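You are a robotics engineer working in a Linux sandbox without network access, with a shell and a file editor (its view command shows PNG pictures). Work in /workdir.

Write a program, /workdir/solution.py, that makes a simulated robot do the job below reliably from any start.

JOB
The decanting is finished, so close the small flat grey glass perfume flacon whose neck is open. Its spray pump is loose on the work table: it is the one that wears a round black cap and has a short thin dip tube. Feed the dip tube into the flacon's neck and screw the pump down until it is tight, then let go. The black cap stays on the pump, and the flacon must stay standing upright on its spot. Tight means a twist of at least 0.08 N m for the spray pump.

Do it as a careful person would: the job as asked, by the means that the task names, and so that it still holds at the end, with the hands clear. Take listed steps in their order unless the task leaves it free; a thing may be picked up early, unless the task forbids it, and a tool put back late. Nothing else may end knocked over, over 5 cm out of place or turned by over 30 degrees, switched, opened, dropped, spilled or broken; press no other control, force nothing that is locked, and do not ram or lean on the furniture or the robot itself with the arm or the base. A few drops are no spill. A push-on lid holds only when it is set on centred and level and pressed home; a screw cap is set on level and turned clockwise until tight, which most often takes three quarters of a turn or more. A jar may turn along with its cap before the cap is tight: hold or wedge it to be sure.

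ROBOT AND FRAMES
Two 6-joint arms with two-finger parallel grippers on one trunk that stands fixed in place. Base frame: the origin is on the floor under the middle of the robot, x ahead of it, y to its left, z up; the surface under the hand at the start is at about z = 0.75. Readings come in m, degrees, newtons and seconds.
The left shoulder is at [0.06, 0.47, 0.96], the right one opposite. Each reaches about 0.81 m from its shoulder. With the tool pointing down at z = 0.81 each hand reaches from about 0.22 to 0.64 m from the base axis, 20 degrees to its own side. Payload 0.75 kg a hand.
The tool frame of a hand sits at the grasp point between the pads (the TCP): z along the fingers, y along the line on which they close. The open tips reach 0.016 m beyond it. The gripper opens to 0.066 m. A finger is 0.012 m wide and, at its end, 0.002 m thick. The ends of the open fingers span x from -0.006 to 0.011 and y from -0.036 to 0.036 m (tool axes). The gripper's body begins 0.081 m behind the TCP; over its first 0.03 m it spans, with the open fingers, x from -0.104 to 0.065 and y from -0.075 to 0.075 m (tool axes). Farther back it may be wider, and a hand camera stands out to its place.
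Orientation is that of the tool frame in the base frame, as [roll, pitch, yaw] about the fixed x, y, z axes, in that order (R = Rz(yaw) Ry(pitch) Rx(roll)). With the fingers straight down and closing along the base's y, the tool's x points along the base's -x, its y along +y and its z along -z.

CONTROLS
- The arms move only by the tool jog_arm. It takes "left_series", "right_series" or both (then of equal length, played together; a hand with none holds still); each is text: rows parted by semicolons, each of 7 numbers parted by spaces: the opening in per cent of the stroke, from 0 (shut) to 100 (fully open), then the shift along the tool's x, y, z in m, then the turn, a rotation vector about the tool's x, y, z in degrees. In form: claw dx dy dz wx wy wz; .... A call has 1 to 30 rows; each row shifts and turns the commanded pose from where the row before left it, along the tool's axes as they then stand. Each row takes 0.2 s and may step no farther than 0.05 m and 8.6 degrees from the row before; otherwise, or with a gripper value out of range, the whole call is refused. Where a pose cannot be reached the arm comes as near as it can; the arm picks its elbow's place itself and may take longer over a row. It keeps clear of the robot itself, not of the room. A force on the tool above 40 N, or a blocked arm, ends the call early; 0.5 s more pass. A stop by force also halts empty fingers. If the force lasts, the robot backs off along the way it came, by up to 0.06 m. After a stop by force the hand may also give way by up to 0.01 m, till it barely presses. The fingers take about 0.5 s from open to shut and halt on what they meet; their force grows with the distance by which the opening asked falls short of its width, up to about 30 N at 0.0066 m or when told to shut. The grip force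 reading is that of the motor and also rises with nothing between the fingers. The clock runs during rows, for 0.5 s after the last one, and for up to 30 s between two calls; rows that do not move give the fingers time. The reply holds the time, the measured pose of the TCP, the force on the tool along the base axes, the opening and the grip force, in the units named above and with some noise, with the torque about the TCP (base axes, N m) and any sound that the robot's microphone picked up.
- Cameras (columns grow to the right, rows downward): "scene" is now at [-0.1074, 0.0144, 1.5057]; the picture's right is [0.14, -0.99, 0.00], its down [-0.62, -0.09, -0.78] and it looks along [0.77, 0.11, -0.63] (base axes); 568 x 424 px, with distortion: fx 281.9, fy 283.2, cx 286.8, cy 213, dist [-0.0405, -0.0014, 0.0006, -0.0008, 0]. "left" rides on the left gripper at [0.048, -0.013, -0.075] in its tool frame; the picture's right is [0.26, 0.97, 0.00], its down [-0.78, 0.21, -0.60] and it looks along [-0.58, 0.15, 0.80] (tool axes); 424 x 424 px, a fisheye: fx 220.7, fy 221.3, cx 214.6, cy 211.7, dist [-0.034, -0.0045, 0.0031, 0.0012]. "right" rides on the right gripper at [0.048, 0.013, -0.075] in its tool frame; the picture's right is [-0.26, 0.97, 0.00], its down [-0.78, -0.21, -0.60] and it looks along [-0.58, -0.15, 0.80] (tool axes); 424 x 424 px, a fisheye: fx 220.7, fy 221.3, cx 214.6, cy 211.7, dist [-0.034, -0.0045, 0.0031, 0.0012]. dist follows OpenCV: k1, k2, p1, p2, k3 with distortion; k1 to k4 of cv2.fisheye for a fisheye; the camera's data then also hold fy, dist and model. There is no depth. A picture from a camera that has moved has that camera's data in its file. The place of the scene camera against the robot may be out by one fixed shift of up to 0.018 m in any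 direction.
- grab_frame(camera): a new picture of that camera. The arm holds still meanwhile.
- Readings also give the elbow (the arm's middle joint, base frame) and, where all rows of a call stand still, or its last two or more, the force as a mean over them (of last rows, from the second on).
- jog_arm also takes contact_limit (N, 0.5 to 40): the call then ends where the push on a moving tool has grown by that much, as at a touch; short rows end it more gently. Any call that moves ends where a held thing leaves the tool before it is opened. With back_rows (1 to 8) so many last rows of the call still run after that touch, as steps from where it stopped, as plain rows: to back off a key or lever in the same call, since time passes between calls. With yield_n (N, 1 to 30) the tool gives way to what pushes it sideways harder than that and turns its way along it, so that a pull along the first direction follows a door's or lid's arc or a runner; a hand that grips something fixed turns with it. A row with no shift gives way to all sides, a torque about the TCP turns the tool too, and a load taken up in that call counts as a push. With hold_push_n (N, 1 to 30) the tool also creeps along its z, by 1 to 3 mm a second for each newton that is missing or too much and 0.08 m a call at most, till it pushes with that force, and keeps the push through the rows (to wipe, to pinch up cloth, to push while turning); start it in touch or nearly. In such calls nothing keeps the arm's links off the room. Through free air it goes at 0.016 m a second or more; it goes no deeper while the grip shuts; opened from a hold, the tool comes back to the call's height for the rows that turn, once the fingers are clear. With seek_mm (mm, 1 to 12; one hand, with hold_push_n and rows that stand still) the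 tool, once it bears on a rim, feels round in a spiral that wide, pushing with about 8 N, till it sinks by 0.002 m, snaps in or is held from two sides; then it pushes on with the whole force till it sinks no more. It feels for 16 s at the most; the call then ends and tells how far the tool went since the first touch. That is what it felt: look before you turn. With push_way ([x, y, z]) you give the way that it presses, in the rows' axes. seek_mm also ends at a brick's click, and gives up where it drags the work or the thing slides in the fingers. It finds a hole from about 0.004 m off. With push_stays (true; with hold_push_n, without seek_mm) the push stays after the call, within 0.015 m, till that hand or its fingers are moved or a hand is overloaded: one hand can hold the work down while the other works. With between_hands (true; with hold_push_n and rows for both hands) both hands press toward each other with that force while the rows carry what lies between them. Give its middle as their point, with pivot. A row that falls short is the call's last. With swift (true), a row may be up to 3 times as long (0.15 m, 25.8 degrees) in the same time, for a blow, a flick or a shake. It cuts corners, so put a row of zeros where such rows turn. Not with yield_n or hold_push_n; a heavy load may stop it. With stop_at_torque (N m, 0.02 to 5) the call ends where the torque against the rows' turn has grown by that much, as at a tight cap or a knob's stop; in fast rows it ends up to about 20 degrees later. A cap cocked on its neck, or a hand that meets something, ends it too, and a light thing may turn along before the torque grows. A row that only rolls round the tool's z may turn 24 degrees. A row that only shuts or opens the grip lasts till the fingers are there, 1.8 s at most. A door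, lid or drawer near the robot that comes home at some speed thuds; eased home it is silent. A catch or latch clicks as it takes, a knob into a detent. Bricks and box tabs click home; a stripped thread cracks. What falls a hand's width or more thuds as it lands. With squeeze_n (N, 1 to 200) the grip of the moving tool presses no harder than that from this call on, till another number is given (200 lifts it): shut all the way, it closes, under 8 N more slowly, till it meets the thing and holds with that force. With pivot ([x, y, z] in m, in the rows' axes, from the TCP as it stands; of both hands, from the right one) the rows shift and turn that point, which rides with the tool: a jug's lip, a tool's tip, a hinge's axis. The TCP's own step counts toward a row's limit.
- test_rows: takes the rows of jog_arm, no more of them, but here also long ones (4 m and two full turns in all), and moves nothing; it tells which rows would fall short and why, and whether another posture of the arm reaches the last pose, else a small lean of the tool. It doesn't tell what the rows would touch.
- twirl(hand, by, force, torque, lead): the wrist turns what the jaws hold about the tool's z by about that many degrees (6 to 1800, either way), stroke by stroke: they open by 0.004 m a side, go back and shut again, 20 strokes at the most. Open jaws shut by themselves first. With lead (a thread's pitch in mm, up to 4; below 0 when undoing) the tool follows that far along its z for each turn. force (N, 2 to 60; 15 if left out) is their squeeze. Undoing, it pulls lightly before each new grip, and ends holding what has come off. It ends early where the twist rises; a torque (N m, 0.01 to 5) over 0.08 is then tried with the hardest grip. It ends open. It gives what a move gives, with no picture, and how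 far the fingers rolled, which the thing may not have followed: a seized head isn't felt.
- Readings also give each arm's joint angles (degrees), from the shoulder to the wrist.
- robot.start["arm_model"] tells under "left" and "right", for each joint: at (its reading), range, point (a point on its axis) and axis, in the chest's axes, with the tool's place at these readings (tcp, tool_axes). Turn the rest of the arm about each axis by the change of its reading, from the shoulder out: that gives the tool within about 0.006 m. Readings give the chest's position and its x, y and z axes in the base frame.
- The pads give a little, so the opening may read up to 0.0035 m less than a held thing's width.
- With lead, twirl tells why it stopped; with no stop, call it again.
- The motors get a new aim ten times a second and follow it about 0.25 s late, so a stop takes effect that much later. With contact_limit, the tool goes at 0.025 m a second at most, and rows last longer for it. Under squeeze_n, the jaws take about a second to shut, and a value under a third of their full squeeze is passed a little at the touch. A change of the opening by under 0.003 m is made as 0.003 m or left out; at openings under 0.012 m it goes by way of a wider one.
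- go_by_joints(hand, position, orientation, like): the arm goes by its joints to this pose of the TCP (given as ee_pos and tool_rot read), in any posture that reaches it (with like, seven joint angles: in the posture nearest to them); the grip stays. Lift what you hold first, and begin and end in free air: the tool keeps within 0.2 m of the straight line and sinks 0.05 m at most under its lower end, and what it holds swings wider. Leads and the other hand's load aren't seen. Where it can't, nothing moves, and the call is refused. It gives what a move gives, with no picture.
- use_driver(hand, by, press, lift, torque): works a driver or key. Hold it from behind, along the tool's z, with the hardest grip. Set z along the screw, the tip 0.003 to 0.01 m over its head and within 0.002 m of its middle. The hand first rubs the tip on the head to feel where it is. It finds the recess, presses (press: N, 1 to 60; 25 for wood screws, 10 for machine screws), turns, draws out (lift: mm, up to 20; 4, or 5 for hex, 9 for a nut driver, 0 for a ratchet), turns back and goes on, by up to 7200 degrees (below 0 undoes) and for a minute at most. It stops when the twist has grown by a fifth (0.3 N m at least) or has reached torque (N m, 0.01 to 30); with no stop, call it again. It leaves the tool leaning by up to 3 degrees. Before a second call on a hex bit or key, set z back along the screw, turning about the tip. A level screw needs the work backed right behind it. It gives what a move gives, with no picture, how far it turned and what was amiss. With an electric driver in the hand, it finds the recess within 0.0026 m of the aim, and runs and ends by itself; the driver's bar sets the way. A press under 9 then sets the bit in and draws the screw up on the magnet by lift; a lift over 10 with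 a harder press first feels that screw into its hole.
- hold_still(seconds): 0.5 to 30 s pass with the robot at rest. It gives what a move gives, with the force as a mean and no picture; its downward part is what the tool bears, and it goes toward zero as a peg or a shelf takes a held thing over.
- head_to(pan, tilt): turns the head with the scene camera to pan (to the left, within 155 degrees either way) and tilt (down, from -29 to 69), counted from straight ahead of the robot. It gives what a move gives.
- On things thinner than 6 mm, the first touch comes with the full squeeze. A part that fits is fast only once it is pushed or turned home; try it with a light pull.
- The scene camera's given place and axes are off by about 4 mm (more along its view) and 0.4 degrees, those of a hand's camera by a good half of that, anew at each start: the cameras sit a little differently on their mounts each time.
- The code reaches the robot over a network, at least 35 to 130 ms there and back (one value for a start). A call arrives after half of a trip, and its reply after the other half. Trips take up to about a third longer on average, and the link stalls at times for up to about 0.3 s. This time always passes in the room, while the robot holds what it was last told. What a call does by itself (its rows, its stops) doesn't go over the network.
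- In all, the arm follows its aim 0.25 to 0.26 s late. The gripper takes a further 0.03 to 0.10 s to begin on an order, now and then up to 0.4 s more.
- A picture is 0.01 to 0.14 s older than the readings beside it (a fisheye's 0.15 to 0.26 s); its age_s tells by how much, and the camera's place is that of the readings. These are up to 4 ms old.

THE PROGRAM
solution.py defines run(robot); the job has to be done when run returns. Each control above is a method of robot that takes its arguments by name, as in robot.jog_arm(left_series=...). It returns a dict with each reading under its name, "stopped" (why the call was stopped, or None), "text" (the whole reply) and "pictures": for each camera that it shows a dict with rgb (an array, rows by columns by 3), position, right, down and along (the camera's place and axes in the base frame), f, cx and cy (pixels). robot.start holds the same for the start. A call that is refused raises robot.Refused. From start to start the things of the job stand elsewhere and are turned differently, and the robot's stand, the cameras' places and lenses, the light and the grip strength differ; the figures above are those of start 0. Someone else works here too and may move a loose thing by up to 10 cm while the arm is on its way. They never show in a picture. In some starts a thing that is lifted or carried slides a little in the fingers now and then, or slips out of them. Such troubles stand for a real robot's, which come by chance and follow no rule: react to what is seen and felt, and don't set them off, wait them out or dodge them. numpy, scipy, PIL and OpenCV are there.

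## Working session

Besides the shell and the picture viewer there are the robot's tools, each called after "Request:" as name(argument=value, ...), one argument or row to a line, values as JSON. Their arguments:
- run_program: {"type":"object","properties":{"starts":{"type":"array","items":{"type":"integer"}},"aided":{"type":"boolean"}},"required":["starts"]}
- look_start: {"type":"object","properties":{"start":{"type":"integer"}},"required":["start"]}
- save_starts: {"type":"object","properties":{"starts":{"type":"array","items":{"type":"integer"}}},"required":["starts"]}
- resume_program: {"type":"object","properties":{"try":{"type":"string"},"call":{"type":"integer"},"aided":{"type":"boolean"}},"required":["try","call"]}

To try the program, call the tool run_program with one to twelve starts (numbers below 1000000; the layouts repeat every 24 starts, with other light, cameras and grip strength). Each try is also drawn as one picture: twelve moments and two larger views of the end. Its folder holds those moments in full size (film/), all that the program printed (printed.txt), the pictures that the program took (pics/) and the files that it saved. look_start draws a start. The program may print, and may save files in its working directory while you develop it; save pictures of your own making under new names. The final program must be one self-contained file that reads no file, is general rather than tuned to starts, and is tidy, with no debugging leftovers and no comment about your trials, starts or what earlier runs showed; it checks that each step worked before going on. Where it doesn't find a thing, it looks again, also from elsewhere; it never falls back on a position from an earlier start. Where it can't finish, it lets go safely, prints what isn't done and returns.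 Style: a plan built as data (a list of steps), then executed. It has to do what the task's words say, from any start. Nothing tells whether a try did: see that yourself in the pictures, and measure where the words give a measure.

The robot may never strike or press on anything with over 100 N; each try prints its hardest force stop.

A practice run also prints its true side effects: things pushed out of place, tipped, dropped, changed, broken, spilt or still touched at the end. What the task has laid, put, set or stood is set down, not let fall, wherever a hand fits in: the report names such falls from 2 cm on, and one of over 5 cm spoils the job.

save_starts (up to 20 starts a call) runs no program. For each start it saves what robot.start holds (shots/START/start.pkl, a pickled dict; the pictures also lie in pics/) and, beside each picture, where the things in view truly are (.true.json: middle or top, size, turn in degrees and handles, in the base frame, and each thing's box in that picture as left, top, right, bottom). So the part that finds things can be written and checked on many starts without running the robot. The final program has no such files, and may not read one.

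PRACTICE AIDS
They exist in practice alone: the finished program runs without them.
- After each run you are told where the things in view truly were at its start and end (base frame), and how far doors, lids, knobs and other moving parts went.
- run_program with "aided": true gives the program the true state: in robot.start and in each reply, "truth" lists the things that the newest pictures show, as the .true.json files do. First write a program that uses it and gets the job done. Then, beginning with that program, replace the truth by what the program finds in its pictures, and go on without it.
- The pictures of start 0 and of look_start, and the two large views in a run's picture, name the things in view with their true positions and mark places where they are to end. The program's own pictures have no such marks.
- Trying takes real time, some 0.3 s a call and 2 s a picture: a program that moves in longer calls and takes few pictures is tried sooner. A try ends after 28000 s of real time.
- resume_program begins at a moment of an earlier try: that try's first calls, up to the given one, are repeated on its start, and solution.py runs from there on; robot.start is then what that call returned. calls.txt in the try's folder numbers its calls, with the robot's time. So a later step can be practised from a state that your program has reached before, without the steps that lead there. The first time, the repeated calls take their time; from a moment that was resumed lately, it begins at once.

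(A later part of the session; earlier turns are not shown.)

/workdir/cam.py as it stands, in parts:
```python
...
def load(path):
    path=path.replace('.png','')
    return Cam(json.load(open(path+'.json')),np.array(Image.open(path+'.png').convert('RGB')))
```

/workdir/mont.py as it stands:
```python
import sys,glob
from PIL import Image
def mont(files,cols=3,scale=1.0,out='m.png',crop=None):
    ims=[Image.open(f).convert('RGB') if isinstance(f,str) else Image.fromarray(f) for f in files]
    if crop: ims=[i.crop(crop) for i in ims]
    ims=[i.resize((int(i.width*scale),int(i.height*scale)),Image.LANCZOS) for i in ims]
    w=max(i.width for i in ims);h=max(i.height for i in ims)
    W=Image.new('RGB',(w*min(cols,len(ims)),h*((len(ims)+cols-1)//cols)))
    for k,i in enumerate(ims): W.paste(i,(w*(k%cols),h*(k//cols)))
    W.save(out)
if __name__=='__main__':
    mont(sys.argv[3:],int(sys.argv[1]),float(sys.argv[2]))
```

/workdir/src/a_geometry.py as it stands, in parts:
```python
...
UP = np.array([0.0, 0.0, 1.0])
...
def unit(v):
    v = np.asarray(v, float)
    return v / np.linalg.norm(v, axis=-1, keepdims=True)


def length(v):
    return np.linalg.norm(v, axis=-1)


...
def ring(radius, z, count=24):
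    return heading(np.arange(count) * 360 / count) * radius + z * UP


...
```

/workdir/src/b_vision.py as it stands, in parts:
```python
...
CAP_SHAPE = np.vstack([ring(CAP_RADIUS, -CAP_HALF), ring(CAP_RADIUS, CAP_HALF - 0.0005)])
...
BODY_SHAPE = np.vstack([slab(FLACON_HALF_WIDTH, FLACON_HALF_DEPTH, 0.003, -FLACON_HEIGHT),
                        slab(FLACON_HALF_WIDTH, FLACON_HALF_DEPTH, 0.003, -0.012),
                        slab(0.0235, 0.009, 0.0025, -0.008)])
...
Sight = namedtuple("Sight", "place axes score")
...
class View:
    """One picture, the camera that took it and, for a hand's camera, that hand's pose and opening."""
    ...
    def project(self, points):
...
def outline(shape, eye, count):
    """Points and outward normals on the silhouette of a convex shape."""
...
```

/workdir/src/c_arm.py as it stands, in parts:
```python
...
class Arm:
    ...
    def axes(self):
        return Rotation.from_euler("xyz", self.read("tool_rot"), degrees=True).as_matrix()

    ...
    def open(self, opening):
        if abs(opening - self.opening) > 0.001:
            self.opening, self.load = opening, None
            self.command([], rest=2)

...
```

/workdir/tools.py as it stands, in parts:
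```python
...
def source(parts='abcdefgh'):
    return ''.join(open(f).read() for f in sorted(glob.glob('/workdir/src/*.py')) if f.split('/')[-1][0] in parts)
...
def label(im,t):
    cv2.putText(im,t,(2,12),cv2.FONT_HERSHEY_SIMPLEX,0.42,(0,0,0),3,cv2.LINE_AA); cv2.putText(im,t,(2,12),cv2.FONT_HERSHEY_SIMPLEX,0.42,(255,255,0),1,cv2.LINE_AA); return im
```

```bash
cd /workdir && cat > t_fits.py <<'EOF'
"overlay logged fits: t_fits.py run:n1,n2 ... [half]"
from tools import *
import sys
exec(source('ab'))
ims=[]; half=0.05; N=250
for a in sys.argv[1:]:
    if ':' not in a: half=float(a); continue
    run,k=a.split(':'); L,P=pickle.load(open(glob.glob(f'runs/{run}/log.pkl')[0],'rb'))
    for n in map(int,k.split(',')):
        v=View(P[n],P[n].get('hand')); E={}
        for e in L:
            if e.get('n')==n and e['op']!='mouth': E[e['kind']]=Sight(*e['out'])
        ref=E.get('flacon') or list(E.values())[0]
        Pc=ref.place-0.005*UP; al=unit(Pc-v.eye); r=unit(np.cross(al,UP)); d=np.cross(al,r); gg=np.linspace(-half,half,N)
        im=cv2.remap(v.picture['rgb'],np.float32(v.project(Pc+gg[None,:,None]*r+gg[:,None,None]*d)),None,cv2.INTER_CUBIC)
        im=np.uint8(255*(im/255.)**0.6)
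        for kind,s in E.items():
            shape=BODY_SHAPE if kind=='flacon' else CAP_SHAPE
            Qs=[(outline(shape,(v.eye-s.place)@s.axes,36)[0],(0,255,0) if kind=='flacon' else (0,200,255))]
            if kind=='flacon': Qs.append((ring(0.00525,0,10),(255,0,0)))
            if kind=='pump': Qs.append((np.outer([0.022,0.035,0.047],UP),(0,0,255)))
            for Q,col in Qs:
                D=s.place+Q@s.axes.T-v.eye; D=D/(D@al)[:,None]*length(Pc-v.eye)
                for x,y in zip(D@r,D@d): cv2.circle(im,(int((x+half)/2/half*(N-1)*16),int((y+half)/2/half*(N-1)*16)),13,col,-1,cv2.LINE_AA,4)
        ims.append(label(im,'%s %d '%(run[-2:],n)+' '.join('%s%.2f'%(k[0],s.score) for k,s in E.items())))
mont(ims,min(6,len(ims)) if len(ims)!=8 else 4,1)
EOF
python t_fits.py 028_start24:189,192,195,198 028_start47:167,169,172,177 028_start30:147,152,154,156
```

```text
(no output)
```

View /workdir/m.png

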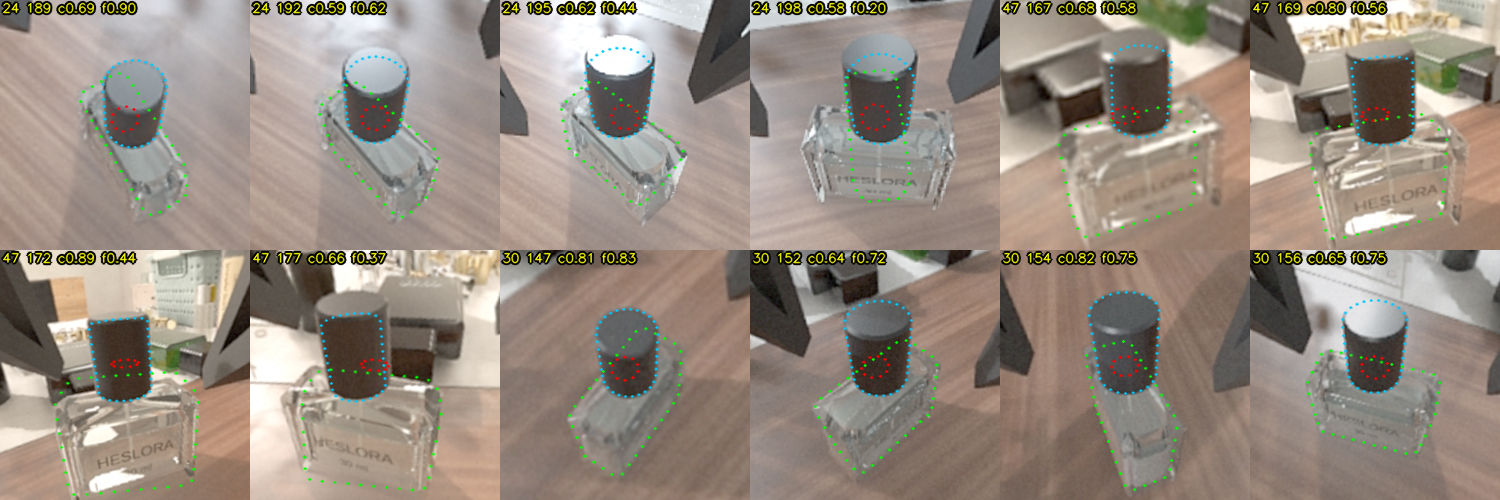

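```bash
cd /workdir && wc -l src/*.py dev/*.py && cat build.sh && cat src/a_geometry.py src/b_vision.py
```

```text
  103 src/a_geometry.py
  296 src/b_vision.py
  253 src/c_arm.py
  198 src/d_planning.py
  467 src/e_job.py
   39 src/h_plan.py
  126 dev/aid.py
   94 dev/arm.py
   48 dev/base.py
   44 dev/exp1.py
   29 dev/exp2.py
   24 dev/exp3.py
   12 dev/exp4.py
   16 dev/exp_joint.py
   18 dev/exph.py
   32 dev/kin.py
   67 dev/vis.py
 1866 total
#!/bin/bash
cd /workdir; cat src/*.py > solution.py
for f in "$@"; do cat dev/$f.py >> solution.py; done
python -c "import ast;ast.parse(open('solution.py').read())" && wc -l solution.py
"""Close the small perfume flacon: feed its spray pump into the neck and screw it tight."""
from collections import namedtuple
from functools import partial
from itertools import product

import cv2
import numpy as np
from scipy.linalg import block_diag
from scipy.optimize import least_squares
from scipy.spatial.transform import Rotation

UP = np.array([0.0, 0.0, 1.0])
TABLE = 0.75

# The pump, measured along its axis from the middle of its black cap.
CAP_RADIUS, CAP_HALF, HOUSING_END, TUBE_END = 0.011, 0.014, 0.022, 0.047
# The flacon, measured from the middle of its mouth.
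FLACON_HEIGHT, FLACON_HALF_WIDTH, FLACON_HALF_DEPTH = 0.052, 0.027, 0.0115
SEATED = 0.009          # height of the cap's middle over the mouth when the pump sits on the thread


class Setback(Exception):
    """A step did not work out."""


# ---------------------------------------------------------------- geometry

def unit(v):
    v = np.asarray(v, float)
    return v / np.linalg.norm(v, axis=-1, keepdims=True)


def length(v):
    return np.linalg.norm(v, axis=-1)


def turn(vector):
    """Rotation matrix of a rotation vector in degrees."""
    return Rotation.from_rotvec(vector, degrees=True).as_matrix()


def turn_vector(matrix):
    return Rotation.from_matrix(matrix).as_rotvec(degrees=True)


def about(axis, degrees):
    """Rotation matrices about one of the base axes."""
    angle = np.radians(np.asarray(degrees, float))
    k = "xyz".index(axis)
    i, j = (k + 1) % 3, (k + 2) % 3
    matrix = np.zeros(angle.shape + (3, 3))
    matrix[..., k, k] = 1
    matrix[..., i, i] = matrix[..., j, j] = np.cos(angle)
    matrix[..., j, i], matrix[..., i, j] = np.sin(angle), -np.sin(angle)
    return matrix


def apply(matrix, vector):
    return (matrix @ np.asarray(vector, float)[..., None])[..., 0]


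def heading(degrees):
    return about("z", degrees)[..., 0]


def azimuth(v):
    return np.degrees(np.arctan2(v[..., 1], v[..., 0]))


def wrap(degrees, period=360):
    return (degrees + period / 2) % period - period / 2


def frame(z, y):
    z = unit(z)
    y = unit(y - z * (y @ z))
    return np.column_stack([np.cross(y, z), y, z])


def righting(direction):
    """The least rotation that points a downward direction straight down."""
    return turn(np.degrees(np.cross(direction, -UP)))


def leaning(toward, lean, spin=0.0):
    """Tool axes with the fingers `lean` degrees off the vertical, pointing to the azimuth `toward`.

    With no spin the hand camera is on the lower side."""
    return about("z", toward) @ about("y", 180.0 - np.asarray(lean)) @ about("z", spin)


def ring(radius, z, count=24):
    return heading(np.arange(count) * 360 / count) * radius + z * UP


def slab(a, b, chamfer, z):
    return np.array([[i * x, j * y, z] for i in (1, -1) for j in (1, -1)
                     for x, y in ((a, b - chamfer), (a - chamfer, b))])


def choices(*ranges):
    """Every combination of the given values, as one array for each range."""
    return np.array(list(product(*ranges)), float).T


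# ---------------------------------------------------------------- vision

CAP_SHAPE = np.vstack([ring(CAP_RADIUS, -CAP_HALF), ring(CAP_RADIUS, CAP_HALF - 0.0005)])
PUMP_SHAPE = np.vstack([CAP_SHAPE, ring(0.001, TUBE_END, 6)])
BODY_SHAPE = np.vstack([slab(FLACON_HALF_WIDTH, FLACON_HALF_DEPTH, 0.003, -FLACON_HEIGHT),
                        slab(FLACON_HALF_WIDTH, FLACON_HALF_DEPTH, 0.003, -0.012),
                        slab(0.0235, 0.009, 0.0025, -0.008)])
LAYERS = {"red": (1, 0, 0), "blue": (0, 0, 1), "light": (0.33, 0.34, 0.33),
          "pale": (-1, 0, 1), "grey": (-2, 2.6, -0.6)}
MAP_STEP = 0.002

Sight = namedtuple("Sight", "place axes score")
NOTHING = Sight(np.array([0.4, 0.0, TABLE]), np.eye(3), 0.0)


def ranked(sights):
    return sorted([*sights, NOTHING], key=lambda sight: -sight.score)


class View:
    """One picture, the camera that took it and, for a hand's camera, that hand's pose and opening."""

    def __init__(self, picture, hand=None):
        self.picture, self.hand = picture, hand
        self.eye = np.array(picture["position"], float)
        u, _, v = np.linalg.svd(np.column_stack([picture[k] for k in ("right", "down", "along")]))
        self.axes = u @ v
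        self.layers = {}
        tints, light = self.layer("grey", 1.5), self.layer("light", 1.5)
        wooden = (tints < -0.2) & (tints > -0.9) & (light > 4)
        self.wood_tint, self.wood_light = (np.median(tints[wooden]), np.median(light[wooden])) if wooden.any() else (-0.4, 4.8)

    def pixel_at(self, point):
        """The size of a pixel, in metres, at a point."""
        return length(point - self.eye) / self.picture["f"]

    def project(self, points):
        x, y, z = np.moveaxis((points - self.eye) @ self.axes, -1, 0)
        p, k = self.picture, self.picture["dist"]
        if p["model"] == "fisheye":
            r = np.hypot(x, y) + 1e-12
            t = np.arctan2(r, z)
            gain = t * np.polyval([k[3], k[2], k[1], k[0], 1], t * t) / r
            u, v = x * gain, y * gain
        else:
            x, y = x / z, y / z
            r2 = x * x + y * y
            gain = np.polyval([k[4], k[1], k[0], 1], r2)
            u = x * gain + 2 * k[2] * x * y + k[3] * (r2 + 2 * x * x)
            v = y * gain + 2 * k[3] * x * y + k[2] * (r2 + 2 * y * y)
        return np.stack([u * p["f"] + p["cx"], v * p["fy"] + p["cy"]], -1)

    def shows(self, points):
        """Whether the lines of sight to these points lie in the picture and pass the hand's own fingers."""
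        pixels, size = self.project(points), np.array(self.picture["rgb"].shape[1::-1])
        shown = ((pixels > 3) & (pixels < size - 4)).all(-1)
        if self.hand:
            place, axes, opening = self.hand
            shown &= length(pixels - [self.picture["cx"], self.picture["cy"]]) < 1.02 * self.picture["f"]
            eye, rays = (self.eye - place) @ axes, (points - self.eye) @ axes
            for face in (0.012, -0.008):
                hit = eye + rays * (face - eye[0]) / np.minimum(rays[..., :1], -1e-6)
                shown &= (hit[..., 2] > 0.019) | ((np.abs(hit[..., 1]) < opening / 2 - 0.001) & (hit[..., 2] > -0.055))
        return shown

    def layer(self, name, blur):
        """One mix of the logarithms of the colours, or the strength of the edges."""
        if (name, blur) not in self.layers:
            if name == "edges":
                slope = np.hypot(*(cv2.Sobel(self.layer("light", 0.7), -1, k, 1 - k) / 8 for k in (0, 1)))
                self.layers[name, blur] = cv2.GaussianBlur(np.minimum(slope, 0.12), (0, 0), blur)
            else:
                logs = np.log(cv2.GaussianBlur(np.float32(self.picture["rgb"]), (0, 0), blur) + 10)
                self.layers[name, blur] = logs @ np.float32(LAYERS[name])
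        return self.layers[name, blur]

    def at(self, name, blur, pixels):
        return cv2.remap(self.layer(name, blur), np.float32(pixels), None,
                         cv2.INTER_LINEAR, borderMode=cv2.BORDER_REPLICATE)

    def greyness(self, blur, pixels):
        """About 0 on the table's wood, 1 on what is black, grey or white, and -1 on what is red."""
        return np.clip(1.25 * (1 - self.at("grey", blur, pixels) / self.wood_tint), -1, 1)

    def wood(self, pixels):
        return np.clip(4 * (0.85 - np.abs(self.greyness(1.0, pixels))), 0, 1)

    def glass(self, pixels, wood=0.0, full=1.0):
        """From 0 on wood of the given greyness to 1 on what is greyer by `full` without being dark."""
        bright = np.clip(4 * (self.at("light", 1.0, pixels) - self.wood_light + 0.75), 0, 1)
        return np.clip((self.greyness(1.0, pixels) - wood) / full, 0, 1) * bright

    def across(self, points, normals, places, axes):
        """Pixels of a model's points for many poses, their normals in the picture, and weights for their mean."""
        pixels = self.project(places[:, None] + points @ axes.transpose(0, 2, 1))
        steps = self.project(places[0] + (points + 1e-4 * normals) @ axes[0].T) - pixels[0]
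        shown = self.shows(places[0] + (points + 0.001 * normals) @ axes[0].T)
        return pixels, unit(steps), shown / max(shown.sum(), 0.7 * len(shown))


def outline(shape, eye, count):
    """Points and outward normals on the silhouette of a convex shape."""
    centre = shape.mean(0)
    seen = (shape - eye) @ frame(centre - eye, np.array([0.31, 0.52, 0.79]))
    flat = seen[:, :2] / seen[:, 2:]
    first = cv2.convexHull(np.float32(flat), returnPoints=False).ravel()
    second = np.roll(first, -1)
    run = np.r_[0, np.cumsum(length(flat[second] - flat[first]))]
    where = np.interp((np.arange(count) + 0.5) / count * run[-1], run, np.arange(len(run)))
    a, b = shape[first[where.astype(int)]], shape[second[where.astype(int)]]
    points = a + (b - a) * (where % 1)[:, None]
    normals = unit(np.cross(b - a, points - eye))
    return points, normals * np.sign(((points - centre) * normals).sum(1, keepdims=True))


def cap_score(view, places, axes, width):
    """How much darker the picture is inside the cap's silhouette than outside."""
    eye = (view.eye - places[0]) @ axes[0]
    pixels, normals, weights = view.across(*outline(CAP_SHAPE, eye, 64), places, axes)
    outer, inner = (view.at("red", 0.6 * width, pixels + normals * s) for s in (width, -width))
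    return np.tanh((outer - inner) / 0.5) @ weights


def tube_ridge(view, places, axes, width, stations):
    """How much whiter the picture is on the pump's axis than beside it, at these stations."""
    eye = (view.eye - places[0]) @ axes[0]
    pixels, normals, _ = view.across(np.outer(stations, UP), unit(np.cross(UP, eye)), places, axes)
    aside = normals * (width + 0.0012 / view.pixel_at(places[0]))
    ridge = 0
    for name in ("blue", "pale"):
        on, left, right = (view.at(name, 0.6 * width, pixels + s) for s in (0, aside, -aside))
        ridge = ridge + on - np.maximum(left, right)
    return ridge


def pump_score(view, places, axes, width, shown=TUBE_END):
    """A black cap with a white tube, of which so much, counted from the cap's middle, is in the open."""
    score = cap_score(view, places, axes, width)
    stations = np.linspace(HOUSING_END - 0.002, TUBE_END - 0.002, 14)
    if shown > stations[1]:
        ridge = tube_ridge(view, places, axes, width, stations[stations < shown])
        score = score + 0.6 * np.tanh(ridge / 0.3).mean(1)
    if shown >= TUBE_END:
        ends = tube_ridge(view, places, axes, width, TUBE_END + width * view.pixel_at(places[0]) * np.array([-1, 1, 2]))
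        score = score + 0.15 * np.tanh((ends[:, 0] - np.maximum(ends[:, 1:].max(1), 0)) / 0.6)
    return score


def glass_score(view, places, axes, width):
    """How well the flacon's silhouette parts grey glass from brown wood of a like brightness."""
    eye = (view.eye - places[0]) @ axes[0]
    pixels, normals, weights = view.across(*outline(BODY_SHAPE, eye, 96), places, axes)
    blur = 0.6 * width
    outer, inner = pixels + normals * width, pixels - normals * width
    grey = view.greyness(blur, inner) - np.maximum(view.greyness(blur, outer), -0.15)
    step = np.abs(view.at("light", blur, inner) - view.at("light", blur, outer))
    return (np.tanh(grey / 0.5) * np.clip(2 - step / 0.5, 0, 1)) @ weights


def flacon_score(view, places, axes, width):
    """How well the flacon's silhouette follows its rim in a close picture, also against sheen or white."""
    eye = (view.eye - places[0]) @ axes[0]
    pixels, normals, weights = view.across(*outline(BODY_SHAPE, eye, 96), places, axes)
    blur, sides = 0.6 * width, (pixels + normals * width, pixels - normals * width)
    outer, inner = (1 - view.at("grey", blur, side) / view.wood_tint for side in sides)
    outer = np.maximum(outer, -0.12)
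    step = np.abs(np.subtract(*(view.at("light", blur, side) for side in sides)))
    grey = np.tanh((inner - outer) / (0.45 * np.maximum(1 - outer, 0.35)))
    grey *= np.clip(2 - step / 0.5, 0, 1) * np.clip((0.9 - outer) / 0.2, 0, 1)
    rim, beyond = (view.at("edges", 0.4 * width, pixels + normals * s) for s in (0.75 - width / 2, 1 + width))
    return (grey + 0.5 * np.tanh((rim - beyond) / 0.04)) @ weights


def fit(score, view, guess, moves, doubt, widths, count):
    """Refine a pose by cross-entropy search, judging edges over so many pixels in each round.

    Each row of `moves` is a shift and a turn that span the search at first; `doubt` tells for
    each of them how many times as far the guess may plausibly be off."""
    random = np.random.default_rng(0)
    mean, cover = np.zeros(6), np.eye(6)
    for width in widths:
        tries = mean + random.standard_normal((count, 6)) @ np.linalg.cholesky(cover + 1e-9 * np.eye(6)).T
        tries[0] = mean
        shifts, turns = np.hsplit(tries @ moves, 2)
        marks = score(view, guess.place + shifts, turn(turns) @ guess.axes, width)
        marks = marks - 0.004 * ((tries / doubt) ** 2).sum(1)
        best = tries[np.argsort(-marks)[:count // 10]] - mean
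        mean, cover = mean + best.mean(0), 0.3 * cover + 0.7 * best.T @ best / len(best)
    place, axes = guess.place + mean @ moves[:, :3], turn(mean @ moves[:, 3:]) @ guess.axes
    return Sight(place, axes, float(score(view, place[None], axes[None], widths[-1])[0]))


def refine(score, view, guess, shift, lean, spin=0.0, depth=0.0, pitch=0.0):
    """Fit a thing that is known to about `shift` metres across the line of sight and `depth` along it.

    In degrees, it may `lean` sideways, `pitch` toward the camera and `spin` about the vertical."""
    across, upward, along = frame(guess.place - view.eye, UP).T
    moves = block_diag([shift * across, shift * upward, depth * along],
                       [lean * np.cross(across, UP), pitch * across, spin * UP])
    first = max(1.5, 0.8 * shift / view.pixel_at(guess.place))
    widths = np.round(2 * np.geomspace(first, 1.5, 4)) / 2
    return fit(score, view, guess, moves, [2, 2, 2, 2, 1, 2], [*np.repeat(widths, 3), 1.5, 1.5], 240)


def offsets(reach, step=0.0028):
    """A grid of offsets within a circle, the nearest first."""
    grid = choices(*[np.arange(-(reach // step), reach // step + 1) * step] * 2).T
    return grid[np.argsort(length(grid))][:np.sum(length(grid) <= reach)]


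def scan(score, view, places, axes):
    """The best of these places for a thing that is turned this way, judged roughly."""
    width = max(1.0, round(0.005 / view.pixel_at(places[0])) / 2)
    marks = score(view, places, np.broadcast_to(axes, (len(places), 3, 3)), width)
    return Sight(places[np.argmax(marks)], axes, marks.max())


def seek(score, view, guess, reach, lean=0):
    """Fit a thing that may be `reach` off across the line of sight and lean either way by so many degrees."""
    basis = frame(guess.place - view.eye, UP)
    starts = [scan(score, view, guess.place + offsets(reach) @ basis.T[:2], turn(twist) @ guess.axes)
              for twist in offsets(lean, 6) @ [np.cross(basis[:, 0], UP), basis[:, 0]]]
    return ranked(refine(score, view, start, 0.003, 2, spin=3, depth=0.004, pitch=2)
                  for start in [guess, *ranked(starts)[:min(3, len(starts))]])[0]


def table_map(centre, half, z):
    x, y = (np.arange(c - h, c + h, MAP_STEP) for c, h in zip(centre, np.broadcast_to(half, 2)))
    return np.stack([*np.meshgrid(x, y, indexing="ij"), np.full((len(x), len(y)), z)], -1)


def disc(radius):
    return cv2.getStructuringElement(cv2.MORPH_ELLIPSE, (2 * int(radius / MAP_STEP) + 1,) * 2)


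def share(view, measure, points):
    """The mean of a measure over those of the points that the picture shows."""
    shown = view.shows(points)
    return float((measure(view.project(points)) * shown).sum() / max(shown.sum(), 0.6 * shown.size))


def blobs(view, grid, values, size):
    """Places of a map where a patch stands out from the bare wood round it, the plainest first."""
    shown = view.shows(grid)
    values = np.where(shown, values, np.median(values[shown]) if shown.any() else 0)
    values = cv2.GaussianBlur(np.float32(values), (0, 0), 0.003 / MAP_STEP)
    stands = cv2.morphologyEx(values, cv2.MORPH_TOPHAT, disc(size))
    stands = cv2.GaussianBlur(stands, (0, 0), 0.3 * size / MAP_STEP)
    peaks = (stands == cv2.dilate(stands, disc(0.6 * size))) & (stands > 0.05)
    marks = [mark * share(view, view.wood, spot + ring(1.5 * size, 0, 48)[None]) ** 2
             for spot, mark in zip(grid[peaks], stands[peaks])]
    return grid[peaks][np.argsort(marks)[::-1][:5]]


def search(score, shape, view, spots, poses, sag):
    """Fits of a thing that rests on bare wood at one of the spots, turned like one of the poses.

    `sag` is how far its height may seem to be off."""
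    found = []
    for spot in spots:
        pixel = view.pixel_at(spot)
        widths = [max(1.0, round(2 * w / pixel) / 2) for w in (0.0025, 0.0016, 0.001)]
        starts = ranked(scan(score, view, spot + offsets(0.015) @ np.eye(3)[:2], axes) for axes in poses)
        sight = ranked(fit(score, view, start, np.diag([0.002, 0.002, sag, 0, 0, 5]), [4, 4, 1, 1, 1, 4],
                           np.repeat(widths, 3), 120) for start in starts[:3])[0]
        points, normals = outline(shape, (view.eye - sight.place) @ sight.axes, 48)
        around = sight.place + (points + max(0.006, 3.5 * pixel) * normals)[None] @ sight.axes.T
        found.append(sight._replace(score=sight.score * min(1, 1.3 * share(view, view.wood, around)) ** 2))
    return found


def search_pump(view, centre, half):
    """Sightings of the lying pump within a window on the table, the best first."""
    grid = table_map(centre, half, TABLE + CAP_RADIUS)
    spots = blobs(view, grid, -view.at("red", 0.6, view.project(grid)), 0.02)
    poses = [frame(heading(a), UP) for a in np.arange(0, 360, 7.5)]
    return ranked(search(pump_score, PUMP_SHAPE, view, spots, poses, 0.006 if view.hand else 0.001))


def search_flacon(view, centre, half):
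    """Sightings of the standing flacon within a window on the table, the best first."""
    grid = table_map(centre, np.add(half, 0.03), TABLE + FLACON_HEIGHT / 2)
    spots = blobs(view, grid, view.glass(view.project(grid)), 0.035) + UP * FLACON_HEIGHT / 2
    poses = about("z", range(0, 180, 12))
    found = []
    for sight in search(glass_score, BODY_SHAPE, view, spots, poses, 0.006 if view.hand else 0.001):
        points, _ = outline(BODY_SHAPE, (view.eye - sight.place) @ sight.axes, 48)
        rings = points.mean(0) + (points - points.mean(0)) * np.array([1.3, 0.3, 0.6, 0.8])[:, None, None]
        rings = sight.place + rings @ sight.axes.T
        wood = max(0, np.percentile(view.greyness(1.0, view.project(rings[:1])), 35))
        glassy = share(view, partial(view.glass, wood=wood, full=0.35), rings[1:])
        whole = min(1, 1.3 * view.shows(rings).mean())
        found.append(sight._replace(score=sight.score * min(1, 1.1 * glassy) ** 3 * whole ** 2))
    return ranked(found)
```

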